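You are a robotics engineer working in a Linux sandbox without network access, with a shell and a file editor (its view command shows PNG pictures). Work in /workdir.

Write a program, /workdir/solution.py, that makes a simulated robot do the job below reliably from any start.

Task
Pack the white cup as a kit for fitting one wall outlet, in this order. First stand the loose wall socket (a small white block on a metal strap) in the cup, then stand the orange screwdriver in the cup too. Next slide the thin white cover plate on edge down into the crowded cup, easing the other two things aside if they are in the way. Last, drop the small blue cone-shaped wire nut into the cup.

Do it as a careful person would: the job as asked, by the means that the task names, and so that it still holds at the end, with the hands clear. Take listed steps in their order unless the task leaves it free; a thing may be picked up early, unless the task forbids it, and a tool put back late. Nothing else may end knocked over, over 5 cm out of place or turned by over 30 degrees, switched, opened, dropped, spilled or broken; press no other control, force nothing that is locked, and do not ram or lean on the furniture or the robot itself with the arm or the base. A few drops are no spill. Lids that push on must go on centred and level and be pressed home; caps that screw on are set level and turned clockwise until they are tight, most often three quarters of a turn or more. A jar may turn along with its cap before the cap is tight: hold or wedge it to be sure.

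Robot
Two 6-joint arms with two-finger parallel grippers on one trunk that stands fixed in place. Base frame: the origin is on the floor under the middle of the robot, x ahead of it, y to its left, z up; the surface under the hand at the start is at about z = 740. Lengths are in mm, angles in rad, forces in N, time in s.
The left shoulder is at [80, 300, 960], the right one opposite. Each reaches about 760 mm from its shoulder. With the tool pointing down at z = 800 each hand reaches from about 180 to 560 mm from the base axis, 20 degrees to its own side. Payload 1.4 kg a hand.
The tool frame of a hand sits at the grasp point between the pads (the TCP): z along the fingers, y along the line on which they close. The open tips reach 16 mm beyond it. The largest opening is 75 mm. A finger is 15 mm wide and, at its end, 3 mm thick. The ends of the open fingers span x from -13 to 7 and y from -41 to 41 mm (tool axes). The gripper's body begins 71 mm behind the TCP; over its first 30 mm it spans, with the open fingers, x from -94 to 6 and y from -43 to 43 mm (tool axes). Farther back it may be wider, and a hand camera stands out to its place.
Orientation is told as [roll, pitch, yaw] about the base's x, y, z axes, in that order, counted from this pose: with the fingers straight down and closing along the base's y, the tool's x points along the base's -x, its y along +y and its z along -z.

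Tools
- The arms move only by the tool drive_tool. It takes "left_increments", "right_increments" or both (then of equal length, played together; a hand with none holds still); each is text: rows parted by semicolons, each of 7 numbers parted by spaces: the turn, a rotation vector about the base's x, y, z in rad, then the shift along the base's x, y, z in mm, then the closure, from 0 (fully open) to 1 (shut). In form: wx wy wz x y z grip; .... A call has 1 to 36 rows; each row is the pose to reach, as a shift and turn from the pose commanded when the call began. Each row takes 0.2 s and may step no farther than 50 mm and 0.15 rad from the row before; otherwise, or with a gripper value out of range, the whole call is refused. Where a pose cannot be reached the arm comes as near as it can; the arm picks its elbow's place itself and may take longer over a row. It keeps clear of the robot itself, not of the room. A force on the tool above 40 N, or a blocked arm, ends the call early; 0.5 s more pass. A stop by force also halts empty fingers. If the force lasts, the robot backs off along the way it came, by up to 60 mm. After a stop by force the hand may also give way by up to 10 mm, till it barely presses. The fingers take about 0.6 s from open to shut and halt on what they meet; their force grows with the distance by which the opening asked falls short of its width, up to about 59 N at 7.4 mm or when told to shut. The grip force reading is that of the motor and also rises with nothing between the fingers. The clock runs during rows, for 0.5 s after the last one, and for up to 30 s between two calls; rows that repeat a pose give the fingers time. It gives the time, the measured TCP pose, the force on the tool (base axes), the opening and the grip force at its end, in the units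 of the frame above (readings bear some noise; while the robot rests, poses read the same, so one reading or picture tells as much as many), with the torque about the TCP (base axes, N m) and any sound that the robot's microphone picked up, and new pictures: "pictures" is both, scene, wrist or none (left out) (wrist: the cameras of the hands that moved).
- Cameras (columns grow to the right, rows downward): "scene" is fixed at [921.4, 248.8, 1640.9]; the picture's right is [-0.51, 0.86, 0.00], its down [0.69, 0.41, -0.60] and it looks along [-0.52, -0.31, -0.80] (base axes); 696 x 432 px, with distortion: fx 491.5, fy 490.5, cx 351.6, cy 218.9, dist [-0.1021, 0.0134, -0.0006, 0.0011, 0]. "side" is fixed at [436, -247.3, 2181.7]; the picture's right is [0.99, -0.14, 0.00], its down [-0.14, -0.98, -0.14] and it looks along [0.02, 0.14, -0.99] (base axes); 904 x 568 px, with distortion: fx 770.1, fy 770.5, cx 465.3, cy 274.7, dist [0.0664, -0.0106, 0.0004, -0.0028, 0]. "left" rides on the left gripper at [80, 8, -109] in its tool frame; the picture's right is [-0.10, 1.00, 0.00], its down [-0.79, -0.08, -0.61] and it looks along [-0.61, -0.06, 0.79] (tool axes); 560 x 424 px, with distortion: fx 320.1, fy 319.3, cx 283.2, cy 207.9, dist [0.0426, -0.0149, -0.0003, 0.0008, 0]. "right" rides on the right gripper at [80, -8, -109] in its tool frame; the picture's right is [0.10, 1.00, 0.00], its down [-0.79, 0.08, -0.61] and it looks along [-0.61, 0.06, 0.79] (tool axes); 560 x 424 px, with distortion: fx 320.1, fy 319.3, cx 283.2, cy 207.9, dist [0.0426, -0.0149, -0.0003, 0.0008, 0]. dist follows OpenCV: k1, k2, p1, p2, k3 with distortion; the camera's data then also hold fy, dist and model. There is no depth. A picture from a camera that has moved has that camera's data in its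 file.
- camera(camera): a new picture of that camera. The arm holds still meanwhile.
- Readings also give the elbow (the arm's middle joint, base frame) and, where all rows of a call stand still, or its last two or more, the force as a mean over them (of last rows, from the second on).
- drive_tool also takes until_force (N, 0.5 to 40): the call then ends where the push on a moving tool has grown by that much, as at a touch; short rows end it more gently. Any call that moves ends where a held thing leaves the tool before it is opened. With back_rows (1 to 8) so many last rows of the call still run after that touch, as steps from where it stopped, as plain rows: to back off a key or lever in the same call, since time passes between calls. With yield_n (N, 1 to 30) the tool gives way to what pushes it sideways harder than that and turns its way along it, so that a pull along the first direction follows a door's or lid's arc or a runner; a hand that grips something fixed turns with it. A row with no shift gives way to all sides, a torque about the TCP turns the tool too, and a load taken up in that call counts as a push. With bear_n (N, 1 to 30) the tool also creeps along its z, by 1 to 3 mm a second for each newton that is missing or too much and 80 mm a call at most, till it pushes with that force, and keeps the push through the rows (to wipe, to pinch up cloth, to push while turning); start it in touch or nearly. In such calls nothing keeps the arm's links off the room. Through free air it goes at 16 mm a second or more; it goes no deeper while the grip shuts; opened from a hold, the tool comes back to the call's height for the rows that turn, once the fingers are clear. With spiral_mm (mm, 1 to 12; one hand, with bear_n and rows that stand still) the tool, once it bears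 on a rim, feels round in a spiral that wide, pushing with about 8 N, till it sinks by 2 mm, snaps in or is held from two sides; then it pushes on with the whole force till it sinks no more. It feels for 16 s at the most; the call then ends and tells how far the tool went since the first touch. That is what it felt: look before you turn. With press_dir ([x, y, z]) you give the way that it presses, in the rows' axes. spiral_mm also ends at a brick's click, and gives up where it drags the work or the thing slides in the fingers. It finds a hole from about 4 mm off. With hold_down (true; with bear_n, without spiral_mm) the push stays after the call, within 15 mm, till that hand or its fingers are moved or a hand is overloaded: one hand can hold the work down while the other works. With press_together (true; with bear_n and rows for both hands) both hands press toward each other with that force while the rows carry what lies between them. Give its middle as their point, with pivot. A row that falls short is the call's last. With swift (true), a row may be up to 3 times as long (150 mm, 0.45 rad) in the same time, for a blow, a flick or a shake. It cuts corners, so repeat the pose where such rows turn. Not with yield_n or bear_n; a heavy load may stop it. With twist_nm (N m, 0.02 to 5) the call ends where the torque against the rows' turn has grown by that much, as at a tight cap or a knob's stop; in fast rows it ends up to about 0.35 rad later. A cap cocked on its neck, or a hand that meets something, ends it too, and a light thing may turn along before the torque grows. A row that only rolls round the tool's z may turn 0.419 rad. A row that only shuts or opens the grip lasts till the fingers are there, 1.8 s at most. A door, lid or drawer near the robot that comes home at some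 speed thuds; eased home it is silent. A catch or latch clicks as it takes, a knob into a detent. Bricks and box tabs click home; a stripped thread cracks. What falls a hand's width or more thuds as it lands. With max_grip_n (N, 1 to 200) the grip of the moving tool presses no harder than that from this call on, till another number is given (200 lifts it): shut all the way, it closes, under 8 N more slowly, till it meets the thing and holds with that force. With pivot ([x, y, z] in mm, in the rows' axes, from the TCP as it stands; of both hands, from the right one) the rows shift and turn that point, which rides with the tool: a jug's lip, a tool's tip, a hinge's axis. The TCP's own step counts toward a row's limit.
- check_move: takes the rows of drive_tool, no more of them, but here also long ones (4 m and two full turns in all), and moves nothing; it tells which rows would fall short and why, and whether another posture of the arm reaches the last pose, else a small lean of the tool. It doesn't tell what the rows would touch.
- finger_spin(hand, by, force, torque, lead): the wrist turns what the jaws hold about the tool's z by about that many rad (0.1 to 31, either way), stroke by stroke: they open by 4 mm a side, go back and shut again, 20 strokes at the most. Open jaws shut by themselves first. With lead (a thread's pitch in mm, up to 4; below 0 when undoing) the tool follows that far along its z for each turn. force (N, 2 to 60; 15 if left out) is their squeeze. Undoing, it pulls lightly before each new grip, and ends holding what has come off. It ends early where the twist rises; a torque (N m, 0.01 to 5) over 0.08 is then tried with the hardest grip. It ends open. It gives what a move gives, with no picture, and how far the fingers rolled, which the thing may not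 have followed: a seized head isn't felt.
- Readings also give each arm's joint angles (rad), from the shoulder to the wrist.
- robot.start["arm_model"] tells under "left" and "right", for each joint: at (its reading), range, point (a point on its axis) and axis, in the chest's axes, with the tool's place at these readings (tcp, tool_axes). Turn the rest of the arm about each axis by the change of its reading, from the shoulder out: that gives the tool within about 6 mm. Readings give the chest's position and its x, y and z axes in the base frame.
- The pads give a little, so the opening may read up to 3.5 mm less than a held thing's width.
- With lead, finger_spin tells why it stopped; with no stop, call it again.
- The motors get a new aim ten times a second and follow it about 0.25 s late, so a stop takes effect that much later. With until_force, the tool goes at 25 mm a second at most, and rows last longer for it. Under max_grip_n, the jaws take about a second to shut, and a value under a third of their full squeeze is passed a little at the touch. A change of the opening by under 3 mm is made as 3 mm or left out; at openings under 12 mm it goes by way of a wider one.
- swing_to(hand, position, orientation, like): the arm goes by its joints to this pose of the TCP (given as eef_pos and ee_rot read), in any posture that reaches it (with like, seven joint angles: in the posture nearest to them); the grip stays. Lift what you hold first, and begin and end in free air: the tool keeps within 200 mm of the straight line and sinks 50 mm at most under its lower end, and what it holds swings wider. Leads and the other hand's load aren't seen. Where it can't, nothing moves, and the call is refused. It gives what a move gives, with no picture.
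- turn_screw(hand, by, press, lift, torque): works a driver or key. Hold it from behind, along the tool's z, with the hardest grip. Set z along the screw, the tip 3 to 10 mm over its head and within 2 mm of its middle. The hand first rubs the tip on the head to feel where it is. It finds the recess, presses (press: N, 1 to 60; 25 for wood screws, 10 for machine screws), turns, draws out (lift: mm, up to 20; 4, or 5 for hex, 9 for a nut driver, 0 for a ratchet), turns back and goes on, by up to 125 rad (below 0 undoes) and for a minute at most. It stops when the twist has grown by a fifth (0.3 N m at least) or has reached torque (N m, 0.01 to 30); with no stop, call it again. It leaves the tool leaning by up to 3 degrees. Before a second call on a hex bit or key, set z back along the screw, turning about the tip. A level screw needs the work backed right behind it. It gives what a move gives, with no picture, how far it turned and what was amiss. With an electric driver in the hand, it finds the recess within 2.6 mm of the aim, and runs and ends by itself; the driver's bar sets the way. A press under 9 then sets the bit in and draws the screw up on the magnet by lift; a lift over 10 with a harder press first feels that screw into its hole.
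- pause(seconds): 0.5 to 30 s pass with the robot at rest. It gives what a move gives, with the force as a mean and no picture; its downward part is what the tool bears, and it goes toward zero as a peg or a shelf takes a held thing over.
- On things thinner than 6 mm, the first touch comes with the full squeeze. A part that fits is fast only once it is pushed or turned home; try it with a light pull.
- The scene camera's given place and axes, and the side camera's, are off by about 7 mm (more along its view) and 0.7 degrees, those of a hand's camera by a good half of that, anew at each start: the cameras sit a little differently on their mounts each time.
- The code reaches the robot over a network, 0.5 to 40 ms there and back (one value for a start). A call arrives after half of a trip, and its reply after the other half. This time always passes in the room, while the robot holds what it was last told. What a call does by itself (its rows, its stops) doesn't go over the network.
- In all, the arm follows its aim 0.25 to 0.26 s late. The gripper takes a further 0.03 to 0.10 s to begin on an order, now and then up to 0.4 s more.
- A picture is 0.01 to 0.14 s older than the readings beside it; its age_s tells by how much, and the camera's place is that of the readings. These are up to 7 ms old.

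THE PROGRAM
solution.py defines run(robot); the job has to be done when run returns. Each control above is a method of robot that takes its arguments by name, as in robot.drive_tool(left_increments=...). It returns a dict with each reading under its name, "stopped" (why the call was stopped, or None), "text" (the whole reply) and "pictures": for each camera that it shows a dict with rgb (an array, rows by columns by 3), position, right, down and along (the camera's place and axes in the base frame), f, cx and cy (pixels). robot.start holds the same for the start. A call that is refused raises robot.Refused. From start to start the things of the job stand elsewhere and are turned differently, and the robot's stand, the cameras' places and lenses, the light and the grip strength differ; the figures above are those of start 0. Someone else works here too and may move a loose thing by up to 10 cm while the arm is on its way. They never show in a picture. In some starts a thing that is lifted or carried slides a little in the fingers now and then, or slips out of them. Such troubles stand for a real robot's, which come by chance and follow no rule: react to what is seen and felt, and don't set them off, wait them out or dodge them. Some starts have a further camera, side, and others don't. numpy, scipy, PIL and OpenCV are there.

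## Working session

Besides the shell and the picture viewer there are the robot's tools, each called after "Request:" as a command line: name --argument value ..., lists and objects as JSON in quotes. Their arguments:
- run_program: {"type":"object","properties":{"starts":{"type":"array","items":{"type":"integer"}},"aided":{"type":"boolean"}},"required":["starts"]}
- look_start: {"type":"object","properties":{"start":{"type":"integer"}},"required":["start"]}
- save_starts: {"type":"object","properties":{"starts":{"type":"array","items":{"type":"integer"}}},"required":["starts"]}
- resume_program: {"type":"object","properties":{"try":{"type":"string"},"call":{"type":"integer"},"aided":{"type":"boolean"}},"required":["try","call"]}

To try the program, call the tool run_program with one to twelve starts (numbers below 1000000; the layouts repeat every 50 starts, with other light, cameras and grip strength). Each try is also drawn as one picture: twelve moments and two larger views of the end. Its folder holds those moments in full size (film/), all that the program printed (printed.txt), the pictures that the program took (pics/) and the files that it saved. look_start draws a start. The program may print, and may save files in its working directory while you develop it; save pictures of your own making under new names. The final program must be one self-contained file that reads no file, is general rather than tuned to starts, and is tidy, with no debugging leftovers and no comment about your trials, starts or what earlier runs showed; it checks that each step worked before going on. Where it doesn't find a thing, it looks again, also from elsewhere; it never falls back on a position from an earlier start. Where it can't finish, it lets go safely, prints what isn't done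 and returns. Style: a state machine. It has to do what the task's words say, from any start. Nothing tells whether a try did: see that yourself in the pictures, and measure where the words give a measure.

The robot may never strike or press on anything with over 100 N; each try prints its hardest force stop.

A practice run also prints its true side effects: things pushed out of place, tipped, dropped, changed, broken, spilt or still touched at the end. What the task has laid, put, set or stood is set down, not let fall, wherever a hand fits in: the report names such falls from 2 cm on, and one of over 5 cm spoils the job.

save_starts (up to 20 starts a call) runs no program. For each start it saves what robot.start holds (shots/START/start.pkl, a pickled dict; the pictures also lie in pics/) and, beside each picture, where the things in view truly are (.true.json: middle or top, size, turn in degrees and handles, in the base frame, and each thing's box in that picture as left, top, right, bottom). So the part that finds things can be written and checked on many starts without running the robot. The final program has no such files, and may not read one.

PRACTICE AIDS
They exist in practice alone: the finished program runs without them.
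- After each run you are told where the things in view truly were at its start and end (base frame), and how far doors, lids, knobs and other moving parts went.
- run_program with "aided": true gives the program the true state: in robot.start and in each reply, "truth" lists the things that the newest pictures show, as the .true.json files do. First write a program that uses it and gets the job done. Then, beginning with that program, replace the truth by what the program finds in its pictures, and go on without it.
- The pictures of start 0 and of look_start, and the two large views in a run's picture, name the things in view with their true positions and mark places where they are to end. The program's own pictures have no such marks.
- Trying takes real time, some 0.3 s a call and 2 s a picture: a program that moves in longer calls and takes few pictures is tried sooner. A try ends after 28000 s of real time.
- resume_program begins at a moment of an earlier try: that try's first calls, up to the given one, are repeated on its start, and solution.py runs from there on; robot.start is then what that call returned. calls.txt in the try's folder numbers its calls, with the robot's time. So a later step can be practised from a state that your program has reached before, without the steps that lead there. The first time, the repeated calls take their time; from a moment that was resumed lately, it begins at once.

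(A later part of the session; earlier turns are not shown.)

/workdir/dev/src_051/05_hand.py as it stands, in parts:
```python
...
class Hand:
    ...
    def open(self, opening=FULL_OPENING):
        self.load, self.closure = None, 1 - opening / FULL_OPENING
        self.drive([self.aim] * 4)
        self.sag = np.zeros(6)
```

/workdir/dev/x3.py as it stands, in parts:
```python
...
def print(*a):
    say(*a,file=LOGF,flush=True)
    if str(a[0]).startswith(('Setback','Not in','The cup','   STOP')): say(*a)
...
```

Request:
run_program --starts '[5020,5059,5125,5191,5203,5254,5334,5356,5423,5487,5545,5582]'

```text
start 5020: the program ran to its end; ended at 333 s after 184 calls; force stops 0; side effects: none; picture: runs/051_start5020/film.png
truly, at the start (base frame, mm): unfitted wall receptacle middle [430.0, 485.0, 752.0], turned 97.0 degrees; wash cup top [625.0, 133.0, 744.0], turned 21.0 degrees; cross screwdriver middle [402.0, -66.0, 755.0], turned -7.0 degrees; outlet cover plate middle [477.0, 211.0, 743.0], turned 109.0 degrees; wire nut middle [462.0, 365.0, 752.0], turned 17.0 degrees; pendulum lock middle [539.0, -390.0, 787.0], turned to -0.0 degrees (shut 0.0, open 44.0); laser level switch middle [574.0, -389.0, 841.0], turned to -0.0 degrees (shut 0.0, open 44.0); laser level middle [580.0, -400.0, 787.0], turned -75.0 degrees; flagging tape middle [460.0, 46.0, 755.0], turned -90.0 degrees; wire nut middle [654.0, 374.0, 755.0], turned -97.0 degrees; brush cup middle [625.0, 133.0, 795.0], turned 21.0 degrees; stud finder middle [420.0, -580.0, 756.0], turned 70.0 degrees; wire nut middle [682.0, 342.0, 755.0], turned -87.0 degrees; wire nut middle [654.0, 469.0, 755.0], turned -180.0 degrees; wire nut middle [710.0, 311.0, 755.0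], turned -171.0 degrees; wire nut middle [682.0, 438.0, 755.0], turned -175.0 degrees
truly, at the end (base frame, mm): unfitted wall receptacle middle [651.0, 122.0, 796.0], turned -108.0 degrees; wash cup top [630.0, 129.0, 744.0], turned 23.0 degrees; cross screwdriver middle [644.0, 140.0, 833.0], turned -106.0 degrees; outlet cover plate middle [623.0, 131.0, 801.0], turned 72.0 degrees; laser level switch middle [574.0, -389.0, 841.0], turned to -0.0 degrees (shut 0.0, open 44.0); pendulum lock middle [539.0, -390.0, 787.0], turned to -0.0 degrees (shut 0.0, open 44.0); stud finder middle [420.0, -580.0, 756.0], turned 70.0 degrees; laser level middle [580.0, -400.0, 787.0], turned -75.0 degrees; stud finder switch middle [405.0, -620.0, 778.0], turned to -0.0 degrees (shut 0.0, open 44.0); electrical box middle [580.0, -580.0, 775.0], turned -40.0 degrees; flagging tape middle [460.0, 46.0, 755.0], turned -90.0 degrees; wire nut middle [654.0, 374.0, 755.0], turned -97.0 degrees; wire nut middle [654.0, 469.0, 755.0], turned -180.0 degrees
truly, parts that move: pendulum lock turns from 0 (shut) to 44 (open) degrees: -0 at the start, -0 to -0 on the way, -0 at the end; laser level switch turns from 0 (shut) to 44 (open) degrees: -0 at the start, -0 to -0 on the way, -0 at the end; voltage pen switch turns from 0 (shut) to 44 (open) degrees: -0 at the start, -0 to -0 on the way, -0 at the end; label dial turns from 0 (shut) to 120 (open) degrees: 0 at the start, 0 to 0 on the way, 0 at the end; battery cover turns from 0 (shut) to 110 (open) degrees: -0 at the start, -0 to -0 on the way, -0 at the end; print button slides from 0 (shut) to 3 (open) mm: -0 at the start, -0 to -0 on the way, -0 at the end; stud finder switch turns from 0 (shut) to 44 (open) degrees: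 -0 at the start, -0 to -0 on the way, -0 at the end
The cup is packed.

start 5059: the program ran to its end; ended at 285 s after 164 calls; force stops 0; side effects: none; picture: runs/051_start5059/film.png
truly, at the start (base frame, mm): unfitted wall receptacle middle [297.0, 400.0, 752.0], turned 48.0 degrees; wash cup top [608.0, 188.0, 744.0], turned -154.0 degrees; cross screwdriver middle [350.0, -265.0, 755.0], turned 135.0 degrees; outlet cover plate middle [302.0, 151.0, 743.0], turned -61.0 degrees; wire nut middle [512.0, 258.0, 752.0], turned -108.0 degrees; pendulum lock middle [489.0, -340.0, 787.0], turned to -0.0 degrees (shut 0.0, open 44.0); laser level switch middle [524.0, -339.0, 841.0], turned to -0.0 degrees (shut 0.0, open 44.0); laser level middle [530.0, -350.0, 787.0], turned -75.0 degrees; brush cup middle [608.0, 188.0, 795.0], turned -154.0 degrees; stud finder middle [370.0, -530.0, 756.0], turned 70.0 degrees; wire nut middle [604.0, 424.0, 755.0], turned -97.0 degrees; wire nut middle [632.0, 392.0, 755.0], turned -87.0 degrees; electrical box middle [530.0, -530.0, 775.0], turned -40.0 degrees; wire nut middle [660.0, 361.0, 755.0], turned -171.0 degrees; flagging tape middle [410.0, 18.0, 755.0], turned -90.0 degrees; parts tray middle [660.0, 440.0, 754.0], turned -90.0 degrees
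truly, at the end (base frame, mm): unfitted wall receptacle middle [635.0, 182.0, 796.0], turned 73.0 degrees; wash cup top [614.0, 189.0, 744.0], turned -157.0 degrees; cross screwdriver middle [622.0, 172.0, 833.0], turned 77.0 degrees; outlet cover plate middle [604.0, 191.0, 801.0], turned -100.0 degrees; wire nut middle [594.0, 200.0, 756.0], turned -110.0 degrees; laser level switch middle [524.0, -339.0, 841.0], turned to -0.0 degrees (shut 0.0, open 44.0); pendulum lock middle [489.0, -340.0, 787.0], turned to -0.0 degrees (shut 0.0, open 44.0); stud finder middle [370.0, -530.0, 756.0], turned 70.0 degrees; stud finder switch middle [355.0, -570.0, 778.0], turned to -0.0 degrees (shut 0.0, open 44.0); laser level middle [530.0, -350.0, 787.0], turned -75.0 degrees; electrical box middle [530.0, -530.0, 775.0], turned -40.0 degrees; wire nut middle [604.0, 424.0, 755.0], turned -97.0 degrees; wire nut middle [632.0, 392.0, 755.0], turned -87.0 degrees; brush cup middle [614.0, 189.0, 795.0], turned -157.0 degrees; wire nut middle [604.0, 519.0, 755.0], turned -180.0 degrees; wire nut middle [632.0, 488.0, 755.0], turned -175.0 degrees
truly, parts that move: pendulum lock turns from 0 (shut) to 44 (open) degrees: -0 at the start, -0 to -0 on the way, -0 at the end; laser level switch turns from 0 (shut) to 44 (open) degrees: -0 at the start, -0 to -0 on the way, -0 at the end; stud finder switch turns from 0 (shut) to 44 (open) degrees: -0 at the start, -0 to -0 on the way, -0 at the end; voltage pen switch turns from 0 (shut) to 44 (open) degrees: -0 at the start, -0 to -0 on the way, -0 at the end; label dial turns from 0 (shut) to 120 (open) degrees: 0 at the start, 0 to 0 on the way, 0 at the end; print button slides from 0 (shut) to 3 (open) mm: -0 at the start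, -0 to -0 on the way, -0 at the end
The cup is packed.

start 5125: the program ran to its end; ended at 358 s after 192 calls; force stops 0; side effects: none; picture: runs/051_start5125/film.png
truly, at the start (base frame, mm): unfitted wall receptacle middle [377.0, 227.0, 752.0], turned -40.0 degrees; wash cup top [528.0, 103.0, 744.0], turned 119.0 degrees; cross screwdriver middle [372.0, -338.0, 755.0], turned -136.0 degrees; outlet cover plate middle [344.0, -67.0, 743.0], turned -11.0 degrees; wire nut middle [435.0, 47.0, 752.0], turned 87.0 degrees; laser level switch middle [574.0, -389.0, 841.0], turned to -0.0 degrees (shut 0.0, open 44.0); laser level middle [580.0, -400.0, 787.0], turned -75.0 degrees; brush cup middle [528.0, 103.0, 795.0], turned 119.0 degrees; flagging tape middle [460.0, -90.0, 755.0], turned -90.0 degrees; wire nut middle [654.0, 374.0, 755.0], turned -97.0 degrees; stud finder middle [420.0, -580.0, 756.0], turned 70.0 degrees; wire nut middle [682.0, 342.0, 755.0], turned -87.0 degrees; stud finder switch middle [405.0, -620.0, 778.0], turned to -0.0 degrees (shut 0.0, open 44.0); wire nut middle [654.0, 469.0, 755.0], turned -180.0 degrees; wire nut middle [710.0, 311.0, 755.0], turned -171.0 degrees; wire nut middle [682.0, 438.0, 755.0], turned -175.0 degrees
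truly, at the end (base frame, mm): unfitted wall receptacle middle [559.0, 89.0, 796.0], turned -113.0 degrees; cross screwdriver middle [553.0, 108.0, 833.0], turned -113.0 degrees; outlet cover plate middle [527.0, 103.0, 801.0], turned 66.0 degrees; wire nut middle [545.0, 69.0, 756.0], turned -166.0 degrees; laser level switch middle [574.0, -389.0, 841.0], turned to -0.0 degrees (shut 0.0, open 44.0); pendulum lock middle [539.0, -390.0, 787.0], turned to -0.0 degrees (shut 0.0, open 44.0); stud finder middle [420.0, -580.0, 756.0], turned 70.0 degrees; laser level middle [580.0, -400.0, 787.0], turned -75.0 degrees; stud finder switch middle [405.0, -620.0, 778.0], turned to -0.0 degrees (shut 0.0, open 44.0); flagging tape middle [460.0, -90.0, 755.0], turned -90.0 degrees; brush cup middle [538.0, 98.0, 795.0], turned 124.0 degrees; electrical box middle [580.0, -580.0, 775.0], turned -40.0 degrees; wire nut middle [654.0, 374.0, 755.0], turned -97.0 degrees; wire nut middle [654.0, 469.0, 755.0], turned -180.0 degrees
truly, parts that move: laser level switch turns from 0 (shut) to 44 (open) degrees: -0 at the start, -0 to -0 on the way, -0 at the end; stud finder switch turns from 0 (shut) to 44 (open) degrees: -0 at the start, -0 to -0 on the way, -0 at the end; pendulum lock turns from 0 (shut) to 44 (open) degrees: -0 at the start, -0 to -0 on the way, -0 at the end; voltage pen switch turns from 0 (shut) to 44 (open) degrees: -0 at the start, -0 to -0 on the way, -0 at the end; print button slides from 0 (shut) to 3 (open) mm: -0 at the start, -0 to -0 on the way, -0 at the end
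Setback: the screwdriver slipped out of the right hand
The cup is packed.

start 5191: the program ran to its end; ended at 330 s after 183 calls; force stops 0; side effects: none; picture: runs/051_start5191/film.png
truly, at the start (base frame, mm): unfitted wall receptacle middle [485.0, 338.0, 752.0], turned 19.0 degrees; wash cup top [657.0, 25.0, 744.0], turned 162.0 degrees; cross screwdriver middle [442.0, -347.0, 755.0], turned 171.0 degrees; outlet cover plate middle [444.0, -45.0, 743.0], turned 90.0 degrees; wire nut middle [391.0, 70.0, 752.0], turned -86.0 degrees; pendulum lock middle [589.0, -340.0, 787.0], turned to -0.0 degrees (shut 0.0, open 44.0); flagging tape middle [510.0, -158.0, 755.0], turned -90.0 degrees; laser level switch middle [624.0, -339.0, 841.0], turned to -0.0 degrees (shut 0.0, open 44.0); laser level middle [630.0, -350.0, 787.0], turned -75.0 degrees; stud finder middle [470.0, -530.0, 756.0], turned 70.0 degrees; stud finder switch middle [455.0, -570.0, 778.0], turned to -0.0 degrees (shut 0.0, open 44.0); electrical box middle [630.0, -530.0, 775.0], turned -40.0 degrees; wire nut middle [704.0, 424.0, 755.0], turned -97.0 degrees; wire nut middle [732.0, 392.0, 755.0], turned -87.0 degrees; brush cup middle [657.0, 25.0, 795.0], turned 162.0 degrees; wire nut middle [760.0, 361.0, 755.0], turned -171.0 degrees
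truly, at the end (base frame, mm): unfitted wall receptacle middle [678.0, 8.0, 795.0], turned -121.0 degrees; wash cup top [659.0, 19.0, 744.0], turned 166.0 degrees; cross screwdriver middle [678.0, 27.0, 832.0], turned -123.0 degrees; outlet cover plate middle [649.0, 25.0, 801.0], turned -119.0 degrees; wire nut middle [636.0, 17.0, 750.0], turned -175.0 degrees; stud finder middle [470.0, -530.0, 756.0], turned 70.0 degrees; stud finder switch middle [455.0, -570.0, 778.0], turned to -0.0 degrees (shut 0.0, open 44.0); pendulum lock middle [589.0, -340.0, 787.0], turned to -0.0 degrees (shut 0.0, open 44.0); laser level switch middle [624.0, -339.0, 841.0], turned to -0.0 degrees (shut 0.0, open 44.0); flagging tape middle [510.0, -158.0, 755.0], turned -90.0 degrees; laser level middle [630.0, -350.0, 787.0], turned -75.0 degrees; electrical box middle [630.0, -530.0, 775.0], turned -40.0 degrees
truly, parts that move: pendulum lock turns from 0 (shut) to 44 (open) degrees: -0 at the start, -0 to -0 on the way, -0 at the end; laser level switch turns from 0 (shut) to 44 (open) degrees: -0 at the start, -0 to -0 on the way, -0 at the end; stud finder switch turns from 0 (shut) to 44 (open) degrees: -0 at the start, -0 to -0 on the way, -0 at the end; voltage pen switch turns from 0 (shut) to 44 (open) degrees: -0 at the start, -0 to -0 on the way, -0 at the end; print button slides from 0 (shut) to 3 (open) mm: -0 at the start, -0 to -0 on the way, -0 at the end; label dial turns from 0 (shut) to 120 (open) degrees: 0 at the start, 0 to 0 on the way, 0 at the end
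The cup is packed.

start 5203: the program ran to its end; ended at 342 s after 194 calls; force stops 0; side effects: none; picture: runs/051_start5203/film.png
truly, at the start (base frame, mm): unfitted wall receptacle middle [539.0, 317.0, 752.0], turned 72.0 degrees; wash cup top [559.0, 162.0, 744.0], turned 48.0 degrees; cross screwdriver middle [402.0, -210.0, 755.0], turned 152.0 degrees; outlet cover plate middle [376.0, 163.0, 743.0], turned -119.0 degrees; wire nut middle [357.0, 253.0, 752.0], turned 148.0 degrees; pendulum lock middle [539.0, -340.0, 787.0], turned to -0.0 degrees (shut 0.0, open 44.0); laser level switch middle [574.0, -339.0, 841.0], turned to -0.0 degrees (shut 0.0, open 44.0); laser level middle [580.0, -350.0, 787.0], turned -75.0 degrees; stud finder middle [420.0, -530.0, 756.0], turned 70.0 degrees; stud finder switch middle [405.0, -570.0, 778.0], turned to -0.0 degrees (shut 0.0, open 44.0); electrical box middle [580.0, -530.0, 775.0], turned -40.0 degrees; flagging tape middle [460.0, -7.0, 755.0], turned -90.0 degrees; nine-volt battery middle [650.0, 600.0, 748.0], turned -77.0 degrees; wire nut middle [654.0, 519.0, 755.0], turned -180.0 degrees
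truly, at the end (base frame, mm): unfitted wall receptacle middle [580.0, 151.0, 796.0], turned -111.0 degrees; cross screwdriver middle [576.0, 173.0, 832.0], turned -108.0 degrees; outlet cover plate middle [550.0, 165.0, 801.0], turned -109.0 degrees; wire nut middle [563.0, 131.0, 772.0], turned 36.0 degrees; laser level switch middle [574.0, -339.0, 841.0], turned to -0.0 degrees (shut 0.0, open 44.0); stud finder middle [420.0, -530.0, 756.0], turned 70.0 degrees; pendulum lock middle [539.0, -340.0, 787.0], turned to -0.0 degrees (shut 0.0, open 44.0); stud finder switch middle [405.0, -570.0, 778.0], turned to -0.0 degrees (shut 0.0, open 44.0); laser level middle [580.0, -350.0, 787.0], turned -75.0 degrees; brush cup middle [561.0, 161.0, 795.0], turned 49.0 degrees; electrical box middle [580.0, -530.0, 775.0], turned -40.0 degrees; wire nut middle [654.0, 424.0, 755.0], turned -97.0 degrees
truly, parts that move: pendulum lock turns from 0 (shut) to 44 (open) degrees: -0 at the start, -0 to -0 on the way, -0 at the end; laser level switch turns from 0 (shut) to 44 (open) degrees: -0 at the start, -0 to -0 on the way, -0 at the end; stud finder switch turns from 0 (shut) to 44 (open) degrees: -0 at the start, -0 to -0 on the way, -0 at the end; voltage pen switch turns from 0 (shut) to 44 (open) degrees: -0 at the start, -0 to -0 on the way, -0 at the end; print button slides from 0 (shut) to 3 (open) mm: -0 at the start, -0 to -0 on the way, -0 at the end; label dial turns from 0 (shut) to 120 (open) degrees: 0 at the start, 0 to 0 on the way, 0 at the end
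The cup is packed.

start 5254: the program ran to its end; ended at 338 s after 182 calls; force stops 0; side effects: none; picture: runs/051_start5254/film.png
truly, at the start (base frame, mm): unfitted wall receptacle middle [424.0, 350.0, 752.0], turned -94.0 degrees; wash cup top [448.0, 171.0, 744.0], turned -66.0 degrees; cross screwdriver middle [348.0, -294.0, 755.0], turned 24.0 degrees; outlet cover plate middle [289.0, 11.0, 743.0], turned 172.0 degrees; wire nut middle [398.0, 301.0, 752.0], turned 50.0 degrees; brush cup middle [448.0, 171.0, 795.0], turned -66.0 degrees; pendulum lock middle [489.0, -440.0, 787.0], turned to -0.0 degrees (shut 0.0, open 44.0); laser level middle [530.0, -450.0, 787.0], turned -75.0 degrees; wire nut middle [604.0, 324.0, 755.0], turned -97.0 degrees; wire nut middle [632.0, 292.0, 755.0], turned -87.0 degrees; wire nut middle [604.0, 419.0, 755.0], turned -180.0 degrees; flagging tape middle [410.0, -58.0, 755.0], turned -90.0 degrees; wire nut middle [632.0, 388.0, 755.0], turned -175.0 degrees; wire nut middle [632.0, 419.0, 755.0], turned -88.0 degrees; wire nut middle [660.0, 261.0, 755.0], turned -171.0 degrees; wire nut middle [660.0, 356.0, 755.0], turned -173.0 degrees
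truly, at the end (base frame, mm): unfitted wall receptacle middle [471.0, 165.0, 796.0], turned -106.0 degrees; wash cup top [450.0, 171.0, 744.0], turned -63.0 degrees; cross screwdriver middle [455.0, 154.0, 833.0], turned 76.0 degrees; outlet cover plate middle [438.0, 173.0, 801.0], turned 81.0 degrees; wire nut middle [461.0, 194.0, 795.0], turned -48.0 degrees; laser level switch middle [524.0, -439.0, 841.0], turned to -0.0 degrees (shut 0.0, open 44.0); pendulum lock middle [489.0, -440.0, 787.0], turned to -0.0 degrees (shut 0.0, open 44.0); laser level middle [530.0, -450.0, 787.0], turned -75.0 degrees; brush cup middle [450.0, 171.0, 795.0], turned -63.0 degrees; stud finder middle [370.0, -630.0, 756.0], turned 70.0 degrees; stud finder switch middle [355.0, -670.0, 778.0], turned to -0.0 degrees (shut 0.0, open 44.0); wire nut middle [604.0, 324.0, 755.0], turned -97.0 degrees; wire nut middle [604.0, 419.0, 755.0], turned -180.0 degrees; flagging tape middle [410.0, -58.0, 755.0], turned -90.0 degrees; nine-volt battery middle [600.0, 500.0, 748.0], turned -77.0 degrees; wire nut middle [632.0, 388.0, 755.0], turned -175.0 degrees
truly, parts that move: pendulum lock turns from 0 (shut) to 44 (open) degrees: -0 at the start, -0 to -0 on the way, -0 at the end; stud finder switch turns from 0 (shut) to 44 (open) degrees: -0 at the start, -0 to -0 on the way, -0 at the end; voltage pen switch turns from 0 (shut) to 44 (open) degrees: -0 at the start, -0 to -0 on the way, -0 at the end; laser level switch turns from 0 (shut) to 44 (open) degrees: -0 at the start, -0 to -0 on the way, -0 at the end; battery cover turns from 0 (shut) to 110 (open) degrees: -0 at the start, -0 to -0 on the way, -0 at the end
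The cup is packed.

start 5334: the program ran to its end; ended at 371 s after 213 calls; force stops 0; side effects: none; picture: runs/051_start5334/film.png
truly, at the start (base frame, mm): unfitted wall receptacle middle [520.0, 511.0, 752.0], turned -112.0 degrees; wash cup top [537.0, 219.0, 744.0], turned -179.0 degrees; cross screwdriver middle [348.0, -230.0, 755.0], turned 89.0 degrees; outlet cover plate middle [342.0, 150.0, 743.0], turned 16.0 degrees; wire nut middle [415.0, 295.0, 752.0], turned 144.0 degrees; pendulum lock middle [539.0, -340.0, 787.0], turned to -0.0 degrees (shut 0.0, open 44.0); laser level switch middle [574.0, -339.0, 841.0], turned to -0.0 degrees (shut 0.0, open 44.0); laser level middle [580.0, -350.0, 787.0], turned -75.0 degrees; stud finder middle [420.0, -530.0, 756.0], turned 70.0 degrees; electrical box middle [580.0, -530.0, 775.0], turned -40.0 degrees; flagging tape middle [460.0, 31.0, 755.0], turned -90.0 degrees; nine-volt battery middle [650.0, 600.0, 748.0], turned -77.0 degrees
truly, at the end (base frame, mm): unfitted wall receptacle middle [563.0, 213.0, 796.0], turned -100.0 degrees; wash cup top [541.0, 217.0, 744.0], turned -176.0 degrees; cross screwdriver middle [554.0, 231.0, 833.0], turned -100.0 degrees; outlet cover plate middle [529.0, 219.0, 801.0], turned 81.0 degrees; wire nut middle [536.0, 188.0, 788.0], turned 117.0 degrees; laser level switch middle [574.0, -339.0, 841.0], turned to -0.0 degrees (shut 0.0, open 44.0); stud finder middle [420.0, -530.0, 756.0], turned 70.0 degrees; pendulum lock middle [539.0, -340.0, 787.0], turned to -0.0 degrees (shut 0.0, open 44.0); stud finder switch middle [405.0, -570.0, 778.0], turned to -0.0 degrees (shut 0.0, open 44.0); brush cup middle [541.0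, 217.0, 795.0], turned -176.0 degrees; laser level middle [580.0, -350.0, 787.0], turned -75.0 degrees; electrical box middle [580.0, -530.0, 775.0], turned -40.0 degrees; wire nut middle [654.0, 424.0, 755.0], turned -97.0 degrees; flagging tape middle [460.0, 31.0, 755.0], turned -90.0 degrees
truly, parts that move: pendulum lock turns from 0 (shut) to 44 (open) degrees: -0 at the start, -0 to -0 on the way, -0 at the end; laser level switch turns from 0 (shut) to 44 (open) degrees: -0 at the start, -0 to -0 on the way, -0 at the end; voltage pen switch turns from 0 (shut) to 44 (open) degrees: -0 at the start, -0 to -0 on the way, -0 at the end; battery cover turns from 0 (shut) to 110 (open) degrees: -0 at the start, -0 to -0 on the way, -0 at the end; stud finder switch turns from 0 (shut) to 44 (open) degrees: -0 at the start, -0 to -0 on the way, -0 at the end
Setback: the plate is not seen where it was
The cup is packed.

start 5356: the program ran to its end; ended at 344 s after 196 calls; force stops 0; side effects: none; picture: runs/051_start5356/film.png
truly, at the start (base frame, mm): unfitted wall receptacle middle [495.0, 473.0, 752.0], turned -60.0 degrees; cross screwdriver middle [517.0, -177.0, 755.0], turned -113.0 degrees; outlet cover plate middle [370.0, 183.0, 743.0], turned -147.0 degrees; wire nut middle [372.0, 381.0, 752.0], turned -89.0 degrees; brush cup middle [536.0, 234.0, 795.0], turned 60.0 degrees; pendulum lock middle [539.0, -390.0, 787.0], turned to -0.0 degrees (shut 0.0, open 44.0); laser level switch middle [574.0, -389.0, 841.0], turned to -0.0 degrees (shut 0.0, open 44.0); laser level middle [580.0, -400.0, 787.0], turned -75.0 degrees; flagging tape middle [460.0, 36.0, 755.0], turned -90.0 degrees; wire nut middle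 [654.0, 374.0, 755.0], turned -97.0 degrees; stud finder middle [420.0, -580.0, 756.0], turned 70.0 degrees; wire nut middle [682.0, 342.0, 755.0], turned -87.0 degrees; stud finder switch middle [405.0, -620.0, 778.0], turned to -0.0 degrees (shut 0.0, open 44.0); wire nut middle [654.0, 469.0, 755.0], turned -180.0 degrees; wire nut middle [710.0, 311.0, 755.0], turned -171.0 degrees; wire nut middle [682.0, 438.0, 755.0], turned -175.0 degrees
truly, at the end (base frame, mm): unfitted wall receptacle middle [566.0, 231.0, 796.0], turned -97.0 degrees; cross screwdriver middle [556.0, 249.0, 833.0], turned -98.0 degrees; outlet cover plate middle [531.0, 236.0, 801.0], turned -98.0 degrees; wire nut middle [538.0, 206.0, 791.0], turned -96.0 degrees; laser level switch middle [574.0, -389.0, 841.0], turned to -0.0 degrees (shut 0.0, open 44.0); pendulum lock middle [539.0, -390.0, 787.0], turned to -0.0 degrees (shut 0.0, open 44.0); stud finder middle [420.0, -580.0, 756.0], turned 70.0 degrees; brush cup middle [543.0, 234.0, 795.0], turned 66.0 degrees; laser level middle [580.0, -400.0, 787.0], turned -75.0 degrees; stud finder switch middle [405.0, -620.0, 778.0], turned to -0.0 degrees (shut 0.0, open 44.0); electrical box middle [580.0, -580.0, 775.0], turned -40.0 degrees; wire nut middle [654.0, 374.0, 755.0], turned -97.0 degrees; flagging tape middle [460.0, 36.0, 755.0], turned -90.0 degrees; wire nut middle [654.0, 469.0, 755.0], turned -180.0 degrees
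truly, parts that move: pendulum lock turns from 0 (shut) to 44 (open) degrees: -0 at the start, -0 to -0 on the way, -0 at the end; laser level switch turns from 0 (shut) to 44 (open) degrees: -0 at the start, -0 to -0 on the way, -0 at the end; stud finder switch turns from 0 (shut) to 44 (open) degrees: -0 at the start, -0 to -0 on the way, -0 at the end; battery cover turns from 0 (shut) to 110 (open) degrees: -0 at the start, -0 to -0 on the way, -0 at the end; voltage pen switch turns from 0 (shut) to 44 (open) degrees: -0 at the start, -0 to -0 on the way, -0 at the end
The cup is packed.

start 5423: the program ran to its end; ended at 324 s after 174 calls; force stops 0; side effects: none; picture: runs/051_start5423/film.png
truly, at the start (base frame, mm): unfitted wall receptacle middle [340.0, 413.0, 752.0], turned -2.0 degrees; wash cup top [534.0, 83.0, 744.0], turned -123.0 degrees; cross screwdriver middle [376.0, -110.0, 755.0], turned 12.0 degrees; outlet cover plate middle [295.0, 262.0, 743.0], turned 24.0 degrees; wire nut middle [444.0, 380.0, 752.0], turned -128.0 degrees; laser level switch middle [524.0, -389.0, 841.0], turned to -0.0 degrees (shut 0.0, open 44.0); pendulum lock middle [489.0, -390.0, 787.0], turned to -0.0 degrees (shut 0.0, open 44.0); laser level middle [530.0, -400.0, 787.0], turned -75.0 degrees; wire nut middle [604.0, 374.0, 755.0], turned -97.0 degrees; brush cup middle [534.0, 83.0, 795.0], turned -123.0 degrees; wire nut middle [632.0, 342.0, 755.0], turned -87.0 degrees; flagging tape middle [410.0, 38.0, 755.0], turned -90.0 degrees; wire nut middle [660.0, 311.0, 755.0], turned -171.0 degrees; wire nut middle [604.0, 469.0, 755.0], turned -180.0 degrees; wire nut middle [632.0, 438.0, 755.0], turned -175.0 degrees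; stud finder middle [370.0, -580.0, 756.0], turned 70.0 degrees
truly, at the end (base frame, mm): unfitted wall receptacle middle [562.0, 68.0, 796.0], turned 67.0 degrees; wash cup top [541.0, 76.0, 744.0], turned -116.0 degrees; cross screwdriver middle [558.0, 86.0, 833.0], turned -117.0 degrees; outlet cover plate middle [530.0, 82.0, 801.0], turned 63.0 degrees; wire nut middle [540.0, 46.0, 756.0], turned -165.0 degrees; laser level switch middle [524.0, -389.0, 841.0], turned to -0.0 degrees (shut 0.0, open 44.0); pendulum lock middle [489.0, -390.0, 787.0], turned to -0.0 degrees (shut 0.0, open 44.0); laser level middle [530.0, -400.0, 787.0], turned -75.0 degrees; stud finder middle [370.0, -580.0, 756.0], turned 70.0 degrees; stud finder switch middle [355.0, -620.0, 778.0], turned to -0.0 degrees (shut 0.0, open 44.0); electrical box middle [530.0, -580.0, 775.0], turned -40.0 degrees; wire nut middle [604.0, 374.0, 755.0], turned -97.0 degrees; wire nut middle [604.0, 469.0, 755.0], turned -180.0 degrees; wire nut middle [632.0, 342.0, 755.0], turned -87.0 degrees; wire nut middle [632.0, 438.0, 755.0], turned -175.0 degrees; flagging tape middle [410.0, 38.0, 755.0], turned -90.0 degrees
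truly, parts that move: laser level switch turns from 0 (shut) to 44 (open) degrees: -0 at the start, -0 to -0 on the way, -0 at the end; pendulum lock turns from 0 (shut) to 44 (open) degrees: -0 at the start, -0 to -0 on the way, -0 at the end; stud finder switch turns from 0 (shut) to 44 (open) degrees: -0 at the start, -0 to -0 on the way, -0 at the end; voltage pen switch turns from 0 (shut) to 44 (open) degrees: -0 at the start, -0 to -0 on the way, -0 at the end; print button slides from 0 (shut) to 3 (open) mm: -0 at the start, -0 to -0 on the way, -0 at the end; label dial turns from 0 (shut) to 120 (open) degrees: 0 at the start, 0 to 0 on the way, 0 at the end
Setback: the socket is not seen where it was
The cup is packed.

start 5487: the program ran to its end; ended at 368 s after 204 calls; force stops 0; side effects: none; picture: runs/051_start5487/film.png
truly, at the start (base frame, mm): unfitted wall receptacle middle [410.0, 219.0, 752.0], turned 93.0 degrees; wash cup top [509.0, 117.0, 744.0], turned -87.0 degrees; cross screwdriver middle [486.0, -282.0, 755.0], turned 8.0 degrees; outlet cover plate middle [332.0, -20.0, 743.0], turned 96.0 degrees; wire nut middle [354.0, 155.0, 752.0], turned -62.0 degrees; laser level switch middle [524.0, -389.0, 841.0], turned to -0.0 degrees (shut 0.0, open 44.0); laser level middle [530.0, -400.0, 787.0], turned -75.0 degrees; flagging tape middle [483.0, -140.0, 755.0], turned -90.0 degrees; brush cup middle [509.0, 117.0, 795.0], turned -87.0 degrees; wire nut middle [604.0, 374.0, 755.0], turned -97.0 degrees; wire nut middle [632.0, 342.0, 755.0], turned -87.0 degrees; wire nut middle [660.0, 311.0, 755.0], turned -171.0 degrees; wire nut middle [632.0, 438.0, 755.0], turned -175.0 degrees; parts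 tray middle [660.0, 390.0, 754.0], turned -90.0 degrees; stud finder middle [370.0, -580.0, 756.0], turned 70.0 degrees; wire nut middle [660.0, 406.0, 755.0], turned -173.0 degrees
truly, at the end (base frame, mm): unfitted wall receptacle middle [530.0, 106.0, 795.0], turned 67.0 degrees; cross screwdriver middle [527.0, 125.0, 832.0], turned -114.0 degrees; outlet cover plate middle [500.0, 119.0, 801.0], turned -113.0 degrees; wire nut middle [520.0, 87.0, 757.0], turned 20.0 degrees; laser level switch middle [524.0, -389.0, 841.0], turned to -0.0 degrees (shut 0.0, open 44.0); pendulum lock middle [489.0, -390.0, 787.0], turned to -0.0 degrees (shut 0.0, open 44.0); laser level middle [530.0, -400.0, 787.0], turned -75.0 degrees; stud finder middle [370.0, -580.0, 756.0], turned 70.0 degrees; stud finder switch middle [355.0, -620.0, 778.0], turned to -0.0 degrees (shut 0.0, open 44.0); flagging tape middle [483.0, -140.0, 755.0], turned -90.0 degrees; brush cup middle [511.0, 114.0, 795.0], turned -83.0 degrees; electrical box middle [530.0, -580.0, 775.0], turned -40.0 degrees; wire nut middle [604.0, 374.0, 755.0], turned -97.0 degrees; wire nut middle [632.0, 342.0, 755.0], turned -87.0 degrees; wire nut middle [632.0, 438.0, 755.0], turned -175.0 degrees; wire nut middle [660.0, 406.0, 755.0], turned -173.0 degrees
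truly, parts that move: laser level switch turns from 0 (shut) to 44 (open) degrees: -0 at the start, -0 to -0 on the way, -0 at the end; stud finder switch turns from 0 (shut) to 44 (open) degrees: -0 at the start, -0 to -0 on the way, -0 at the end; pendulum lock turns from 0 (shut) to 44 (open) degrees: -0 at the start, -0 to -0 on the way, -0 at the end; voltage pen switch turns from 0 (shut) to 44 (open) degrees: -0 at the start, -0 to -0 on the way, -0 at the end; label dial turns from 0 (shut) to 120 (open) degrees: 0 at the start, 0 to 0 on the way, 0 at the end; print button slides from 0 (shut) to 3 (open) mm: -0 at the start, -0 to -0 on the way, -0 at the end
The cup is packed.

start 5545: the program ran to its end; ended at 348 s after 190 calls; force stops 0; side effects: none; picture: runs/051_start5545/film.png
truly, at the start (base frame, mm): unfitted wall receptacle middle [399.0, 368.0, 752.0], turned 124.0 degrees; wash cup top [653.0, 92.0, 744.0], turned 156.0 degrees; cross screwdriver middle [419.0, -175.0, 755.0], turned -73.0 degrees; outlet cover plate middle [438.0, 138.0, 743.0], turned 109.0 degrees; wire nut middle [600.0, 351.0, 752.0], turned 108.0 degrees; pendulum lock middle [589.0, -340.0, 787.0], turned to -0.0 degrees (shut 0.0, open 44.0); laser level switch middle [624.0, -339.0, 841.0], turned to -0.0 degrees (shut 0.0, open 44.0); laser level middle [630.0, -350.0, 787.0], turned -75.0 degrees; stud finder middle [470.0, -530.0, 756.0], turned 70.0 degrees; stud finder switch middle [455.0, -570.0, 778.0], turned to -0.0 degrees (shut 0.0, open 44.0); flagging tape middle [510.0, 14.0, 755.0], turned -90.0 degrees; brush cup middle [653.0, 92.0, 795.0], turned 156.0 degrees; electrical box middle [630.0, -530.0, 775.0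], turned -40.0 degrees; wire nut middle [704.0, 424.0, 755.0], turned -97.0 degrees; wire nut middle [732.0, 392.0, 755.0], turned -87.0 degrees; wire nut middle [760.0, 361.0, 755.0], turned -171.0 degrees
truly, at the end (base frame, mm): unfitted wall receptacle middle [676.0, 83.0, 796.0], turned 65.0 degrees; wash cup top [655.0, 92.0, 744.0], turned 155.0 degrees; cross screwdriver middle [671.0, 104.0, 833.0], turned -113.0 degrees; outlet cover plate middle [648.0, 96.0, 801.0], turned 68.0 degrees; wire nut middle [633.0, 88.0, 756.0], turned 92.0 degrees; stud finder middle [470.0, -530.0, 756.0], turned 70.0 degrees; stud finder switch middle [455.0, -570.0, 778.0], turned to -0.0 degrees (shut 0.0, open 44.0); pendulum lock middle [589.0, -340.0, 787.0], turned to -0.0 degrees (shut 0.0, open 44.0); laser level switch middle [624.0, -339.0, 841.0], turned to -0.0 degrees (shut 0.0, open 44.0); laser level middle [630.0, -350.0, 787.0], turned -75.0 degrees; electrical box middle [630.0, -530.0, 775.0], turned -40.0 degrees
truly, parts that move: pendulum lock turns from 0 (shut) to 44 (open) degrees: -0 at the start, -0 to -0 on the way, -0 at the end; laser level switch turns from 0 (shut) to 44 (open) degrees: -0 at the start, -0 to -0 on the way, -0 at the end; stud finder switch turns from 0 (shut) to 44 (open) degrees: -0 at the start, -0 to -0 on the way, -0 at the end; voltage pen switch turns from 0 (shut) to 44 (open) degrees: -0 at the start, -0 to -0 on the way, -0 at the end; print button slides from 0 (shut) to 3 (open) mm: -0 at the start, -0 to -0 on the way, -0 at the end; label dial turns from 0 (shut) to 120 (open) degrees: 0 at the start, 0 to 0 on the way, 0 at the end
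Setback: the left hand missed the screwdriver
The cup is packed.

start 5582: the program ran to its end; ended at 355 s after 197 calls; force stops 0; side effects: none; picture: runs/051_start5582/film.png
truly, at the start (base frame, mm): unfitted wall receptacle middle [539.0, 176.0, 752.0], turned 105.0 degrees; wash cup top [609.0, -64.0, 744.0], turned 119.0 degrees; cross screwdriver middle [377.0, -342.0, 755.0], turned -29.0 degrees; outlet cover plate middle [391.0, -4.0, 743.0], turned 97.0 degrees; wire nut middle [518.0, 42.0, 752.0], turned 65.0 degrees; flagging tape middle [460.0, -190.0, 755.0], turned -90.0 degrees; pendulum lock middle [539.0, -390.0, 787.0], turned to -0.0 degrees (shut 0.0, open 44.0); laser level switch middle [574.0, -389.0, 841.0], turned to -0.0 degrees (shut 0.0, open 44.0); laser level middle [580.0, -400.0, 787.0], turned -75.0 degrees; wire nut middle [654.0, 374.0, 755.0], turned -97.0 degrees; stud finder middle [420.0, -580.0, 756.0], turned 70.0 degrees; wire nut middle [682.0, 342.0, 755.0], turned -87.0 degrees; wire nut middle [654.0, 469.0, 755.0], turned -180.0 degrees; stud finder switch middle [405.0, -620.0, 778.0], turned to -0.0 degrees (shut 0.0, open 44.0); brush cup middle [609.0, -64.0, 795.0], turned 119.0 degrees; wire nut middle [710.0, 311.0, 755.0], turned -171.0 degrees
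truly, at the end (base frame, mm): unfitted wall receptacle middle [636.0, -81.0, 796.0], turned -130.0 degrees; wash cup top [619.0, -67.0, 744.0], turned 116.0 degrees; cross screwdriver middle [617.0, -84.0, 833.0], turned 57.0 degrees; outlet cover plate middle [611.0, -63.0, 801.0], turned -121.0 degrees; laser level switch middle [574.0, -389.0, 841.0], turned to -0.0 degrees (shut 0.0, open 44.0); pendulum lock middle [539.0, -390.0, 787.0], turned to -0.0 degrees (shut 0.0, open 44.0); flagging tape middle [460.0, -190.0, 755.0], turned -90.0 degrees; stud finder middle [420.0, -580.0, 756.0], turned 70.0 degrees; laser level middle [580.0, -400.0, 787.0], turned -75.0 degrees; stud finder switch middle [405.0, -620.0, 778.0], turned to -0.0 degrees (shut 0.0, open 44.0); electrical box middle [580.0, -580.0, 775.0], turned -40.0 degrees; wire nut middle [654.0, 374.0, 755.0], turned -97.0 degrees; wire nut middle [654.0, 469.0, 755.0], turned -180.0 degrees
truly, parts that move: pendulum lock turns from 0 (shut) to 44 (open) degrees: -0 at the start, -0 to -0 on the way, -0 at the end; laser level switch turns from 0 (shut) to 44 (open) degrees: -0 at the start, -0 to -0 on the way, -0 at the end; stud finder switch turns from 0 (shut) to 44 (open) degrees: -0 at the start, -0 to -0 on the way, -0 at the end; voltage pen switch turns from 0 (shut) to 44 (open) degrees: -0 at the start, -0 to -0 on the way, -0 at the end; print button slides from 0 (shut) to 3 (open) mm: -0 at the start, -0 to -0 on the way, -0 at the end; label dial turns from 0 (shut) to 120 (open) degrees: 0 at the start, 0 to 0 on the way, 0 at the end
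The cup is packed.
```

View /workdir/runs/051_start5020/film.png

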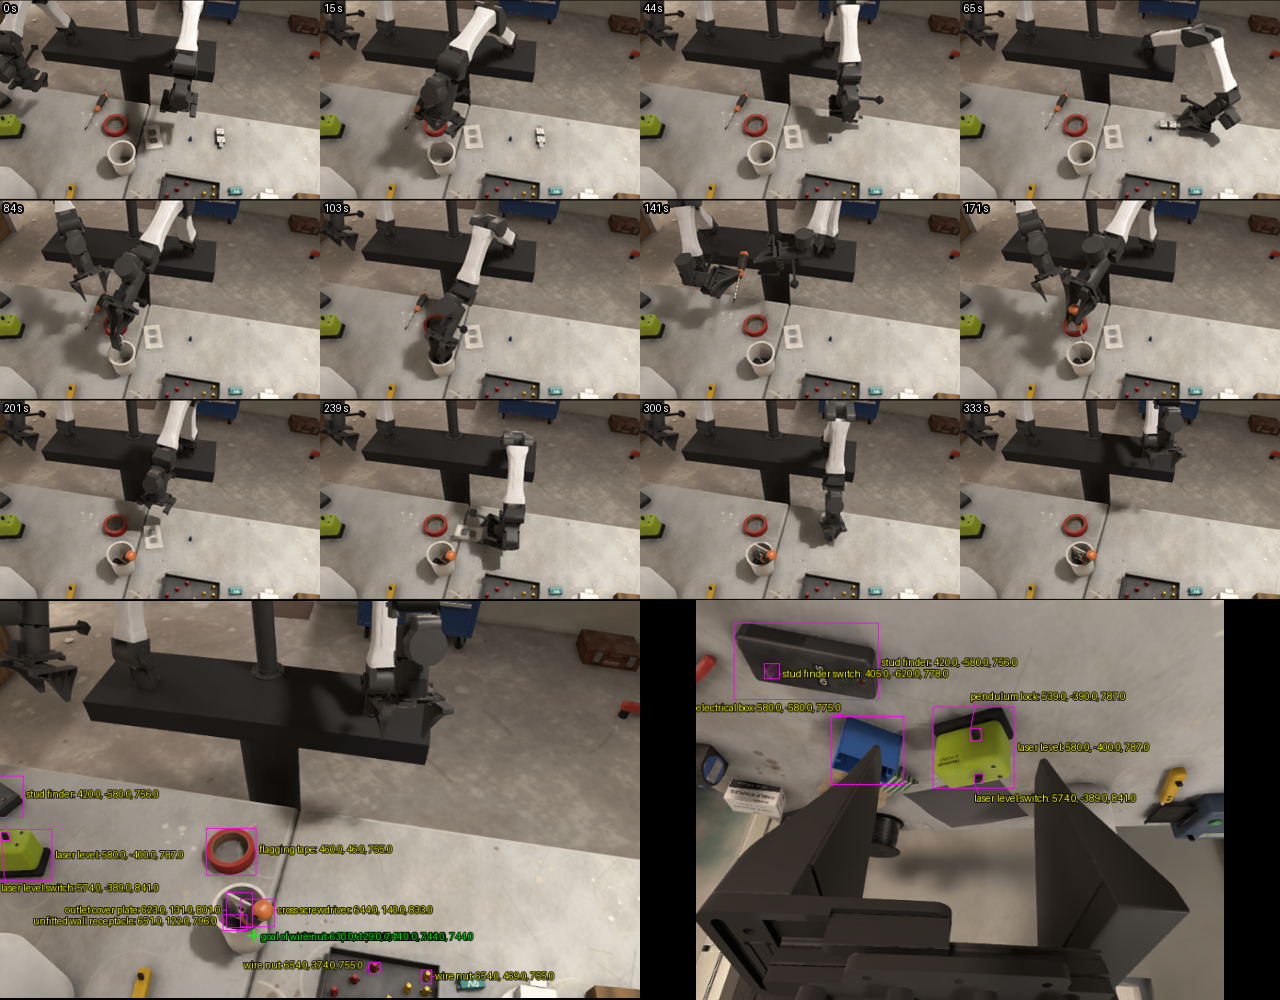

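```bash
cd /workdir && tail -12 runs/051_start5020/calls.txt; tail -12 runs/051_start5582/calls.txt; ls runs/051_start5020/pics | tail -12;  ls runs/051_start5582/pics | tail -12
```

```text
173 317.9 s drive_tool
174 318.7 s drive_tool
175 319.4 s drive_tool
176 320.8 s drive_tool
177 321.7 s drive_tool
178 323.2 s drive_tool
179 325.8 s drive_tool
180 328.5 s drive_tool
181 328.5 s camera
182 333.0 s drive_tool
183 333.0 s camera
184 333.2 s camera
186 339.4 s drive_tool
187 340.8 s drive_tool
188 341.5 s drive_tool
189 342.3 s drive_tool
190 343.2 s drive_tool
191 344.6 s drive_tool
192 347.1 s drive_tool
193 349.8 s drive_tool
194 349.9 s camera
195 355.1 s drive_tool
196 355.1 s camera
197 355.3 s camera
192_left.json
192_left.png
194_left.json
194_left.png
204_right.json
204_right.png
214_left.json
214_left.png
216_scene.json
216_scene.png
217_side.json
217_side.png
205_left.json
205_left.png
208_left.json
208_left.png
218_right.json
218_right.png
229_left.json
229_left.png
231_scene.json
231_scene.png
232_side.json
232_side.png
```

```bash
cd /workdir && python3 - <<'E'
import cv2,numpy as np,json
def crop(f,p,r=45):
    im=cv2.imread(f+'.png');j=json.load(open(f+'.json'))
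    d=np.array(p)-j['position'];z=d@j['along'];u=j['cx']+j['f']*(d@j['right'])/z;v=j['cy']+j['f']*(d@j['down'])/z
    r=int(j['f']*75/z);im=cv2.copyMakeBorder(im,r,r,r,r,0);u,v=int(u),int(v)
    return (255*(cv2.resize(im[v:v+2*r,u:u+2*r],(400,400),interpolation=cv2.INTER_CUBIC)/255)**.6).astype(np.uint8)
rows=[np.hstack([crop('runs/051_start5020/pics/'+n,[630,129,820]) for n in('214_left','216_scene','217_side')]),np.hstack([crop('runs/051_start5582/pics/'+n,[619,-67,820]) for n in('229_left','231_scene','232_side')])]
cv2.imwrite('/tmp/v.png',np.vstack(rows))
E
```

```text
(no output)
```

View /tmp/v.png

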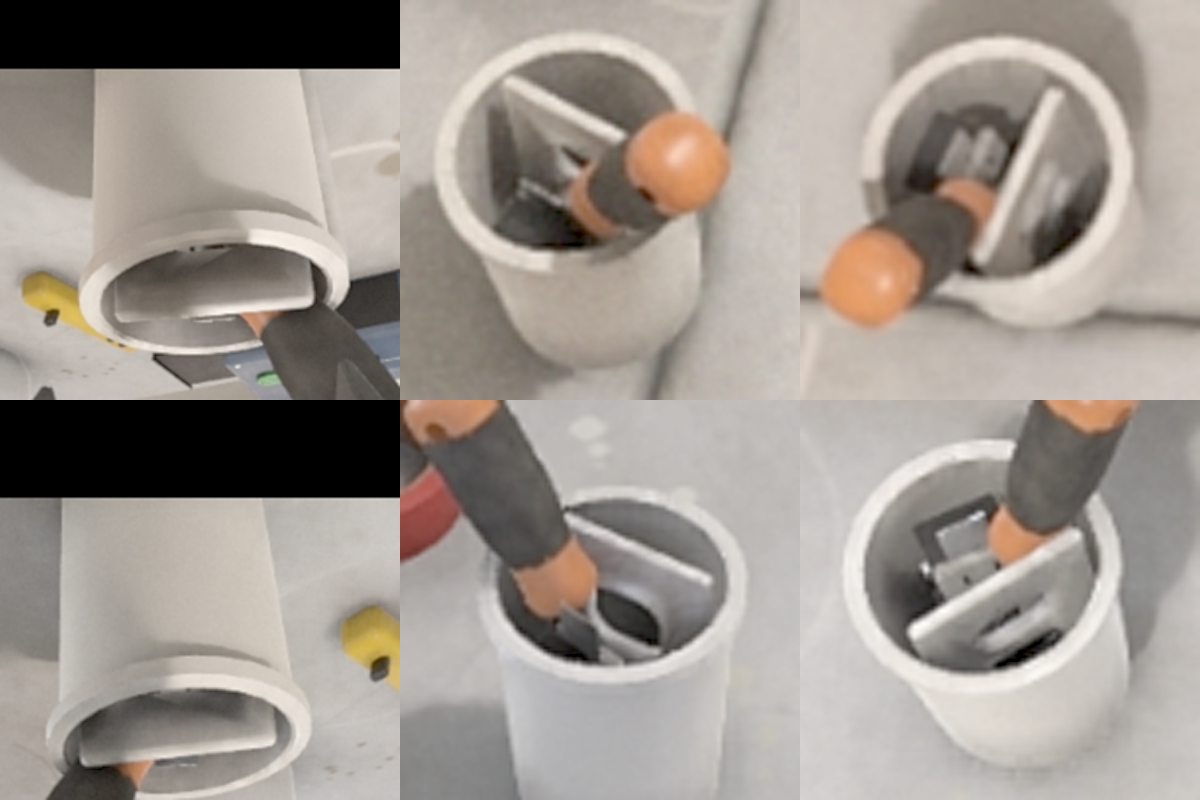

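```bash
cd /workdir && cat > solution.py <<'E'
def run(robot):
    for k in range(3):
        for c in ('left','right','scene','side'):
            try: r=robot.camera(camera=c)
            except robot.Refused: continue
            print(k,c,[(t['name'],t.get('centre',t.get('top'))) for t in r.get('truth') or [] if 'nut' in t['name'] and abs(t['centre'][2]-755)>0.4 or 'cup' in t['name']])
        robot.drive_tool(left_increments='0 0 0 0 0 20 0.5; 0 0 0 10 0 40 0.5')
E
cp solution.py dev/peek.py
```

```text
(no output)
```

Request:
resume_program --try "051_start5020" --call 179 --aided true

```text
start 5020: the program ran to its end; ended at 329 s after 15 calls; force stops 0; side effects: none; picture: runs/052_start5020/film.png
truly, at the start (base frame, mm): unfitted wall receptacle middle [430.0, 485.0, 752.0], turned 97.0 degrees; wash cup top [625.0, 133.0, 744.0], turned 21.0 degrees; cross screwdriver middle [402.0, -66.0, 755.0], turned -7.0 degrees; outlet cover plate middle [477.0, 211.0, 743.0], turned 109.0 degrees; wire nut middle [462.0, 365.0, 752.0], turned 17.0 degrees; pendulum lock middle [539.0, -390.0, 787.0], turned to -0.0 degrees (shut 0.0, open 44.0); laser level switch middle [574.0, -389.0, 841.0], turned to -0.0 degrees (shut 0.0, open 44.0); laser level middle [580.0, -400.0, 787.0], turned -75.0 degrees; flagging tape middle [460.0, 46.0, 755.0], turned -90.0 degrees; wire nut middle [654.0, 374.0, 755.0], turned -97.0 degrees; brush cup middle [625.0, 133.0, 795.0], turned 21.0 degrees; stud finder middle [420.0, -580.0, 756.0], turned 70.0 degrees; wire nut middle [682.0, 342.0, 755.0], turned -87.0 degrees; wire nut middle [654.0, 469.0, 755.0], turned -180.0 degrees; wire nut middle [710.0, 311.0, 755.0], turned -171.0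 degrees; wire nut middle [682.0, 438.0, 755.0], turned -175.0 degrees
truly, at the end (base frame, mm): unfitted wall receptacle middle [651.0, 122.0, 796.0], turned -108.0 degrees; wash cup top [630.0, 129.0, 744.0], turned 23.0 degrees; cross screwdriver middle [644.0, 140.0, 833.0], turned -106.0 degrees; outlet cover plate middle [623.0, 131.0, 801.0], turned 72.0 degrees; brush cup middle [630.0, 129.0, 795.0], turned 23.0 degrees; laser level switch middle [574.0, -389.0, 841.0], turned to -0.0 degrees (shut 0.0, open 44.0); pendulum lock middle [539.0, -390.0, 787.0], turned to -0.0 degrees (shut 0.0, open 44.0); flagging tape middle [460.0, 46.0, 755.0], turned -90.0 degrees; stud finder middle [420.0, -580.0, 756.0], turned 70.0 degrees; laser level middle [580.0, -400.0, 787.0], turned -75.0 degrees; stud finder switch middle [405.0, -620.0, 778.0], turned to -0.0 degrees (shut 0.0, open 44.0); wire nut middle [710.0, 311.0, 755.0], turned -171.0 degrees; wire nut middle [682.0, 342.0, 755.0], turned -87.0 degrees; wire nut middle [654.0, 374.0, 755.0], turned -97.0 degrees; voltage pen switch middle [759.0, -27.0, 767.0], turned to -0.0 degrees (shut 0.0, open 44.0); wire nut middle [738.0, 342.0, 755.0], turned 7.0 degrees
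truly, parts that move: pendulum lock turns from 0 (shut) to 44 (open) degrees: -0 at the start, -0 to -0 on the way, -0 at the end; laser level switch turns from 0 (shut) to 44 (open) degrees: -0 at the start, -0 to -0 on the way, -0 at the end; voltage pen switch turns from 0 (shut) to 44 (open) degrees: -0 at the start, -0 to -0 on the way, -0 at the end; label dial turns from 0 (shut) to 120 (open) degrees: 0 at the start, 0 to 0 on the way, 0 at the end; battery cover turns from 0 (shut) to 110 (open) degrees: -0 at the start, -0 to -0 on the way, -0 at the end; print button slides from 0 (shut) to 3 (open) mm: -0 at the start, -0 to -0 on the way, -0 at the end; stud finder switch turns from 0 (shut) to 44 (open) degrees: -0 at the start, -0 to -0 on the way, -0 at the end
0 left [('wash cup', [630.0, 129.0, 744.0]), ('wire nut', [604.0, 129.0, 756.0]), ('brush cup', [630.0, 129.0, 795.0])]
0 right [('wash cup', [630.0, 129.0, 744.0]), ('wire nut', [604.0, 129.0, 756.0]), ('brush cup', [630.0, 129.0, 795.0])]
0 scene [('wash cup', [630.0, 129.0, 744.0]), ('wire nut', [604.0, 129.0, 756.0]), ('brush cup', [630.0, 129.0, 795.0])]
0 side [('wash cup', [630.0, 129.0, 744.0]), ('brush cup', [630.0, 129.0, 795.0])]
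1 left [('wash cup', [630.0, 129.0, 744.0]), ('brush cup', [630.0, 129.0, 795.0])]
1 right [('wash cup', [630.0, 129.0, 744.0]), ('brush cup', [630.0, 129.0, 795.0])]
1 scene [('wash cup', [630.0, 129.0, 744.0]), ('brush cup', [630.0, 129.0, 795.0])]
1 side [('wash cup', [630.0, 129.0, 744.0]), ('brush cup', [630.0, 129.0, 795.0])]
2 left [('wash cup', [630.0, 129.0, 744.0]), ('brush cup', [630.0, 129.0, 795.0])]
2 right [('wash cup', [630.0, 129.0, 744.0]), ('brush cup', [630.0, 129.0, 795.0])]
2 scene [('wash cup', [630.0, 129.0, 744.0]), ('brush cup', [630.0, 129.0, 795.0])]
2 side [('wash cup', [630.0, 129.0, 744.0]), ('brush cup', [630.0, 129.0, 795.0])]
```

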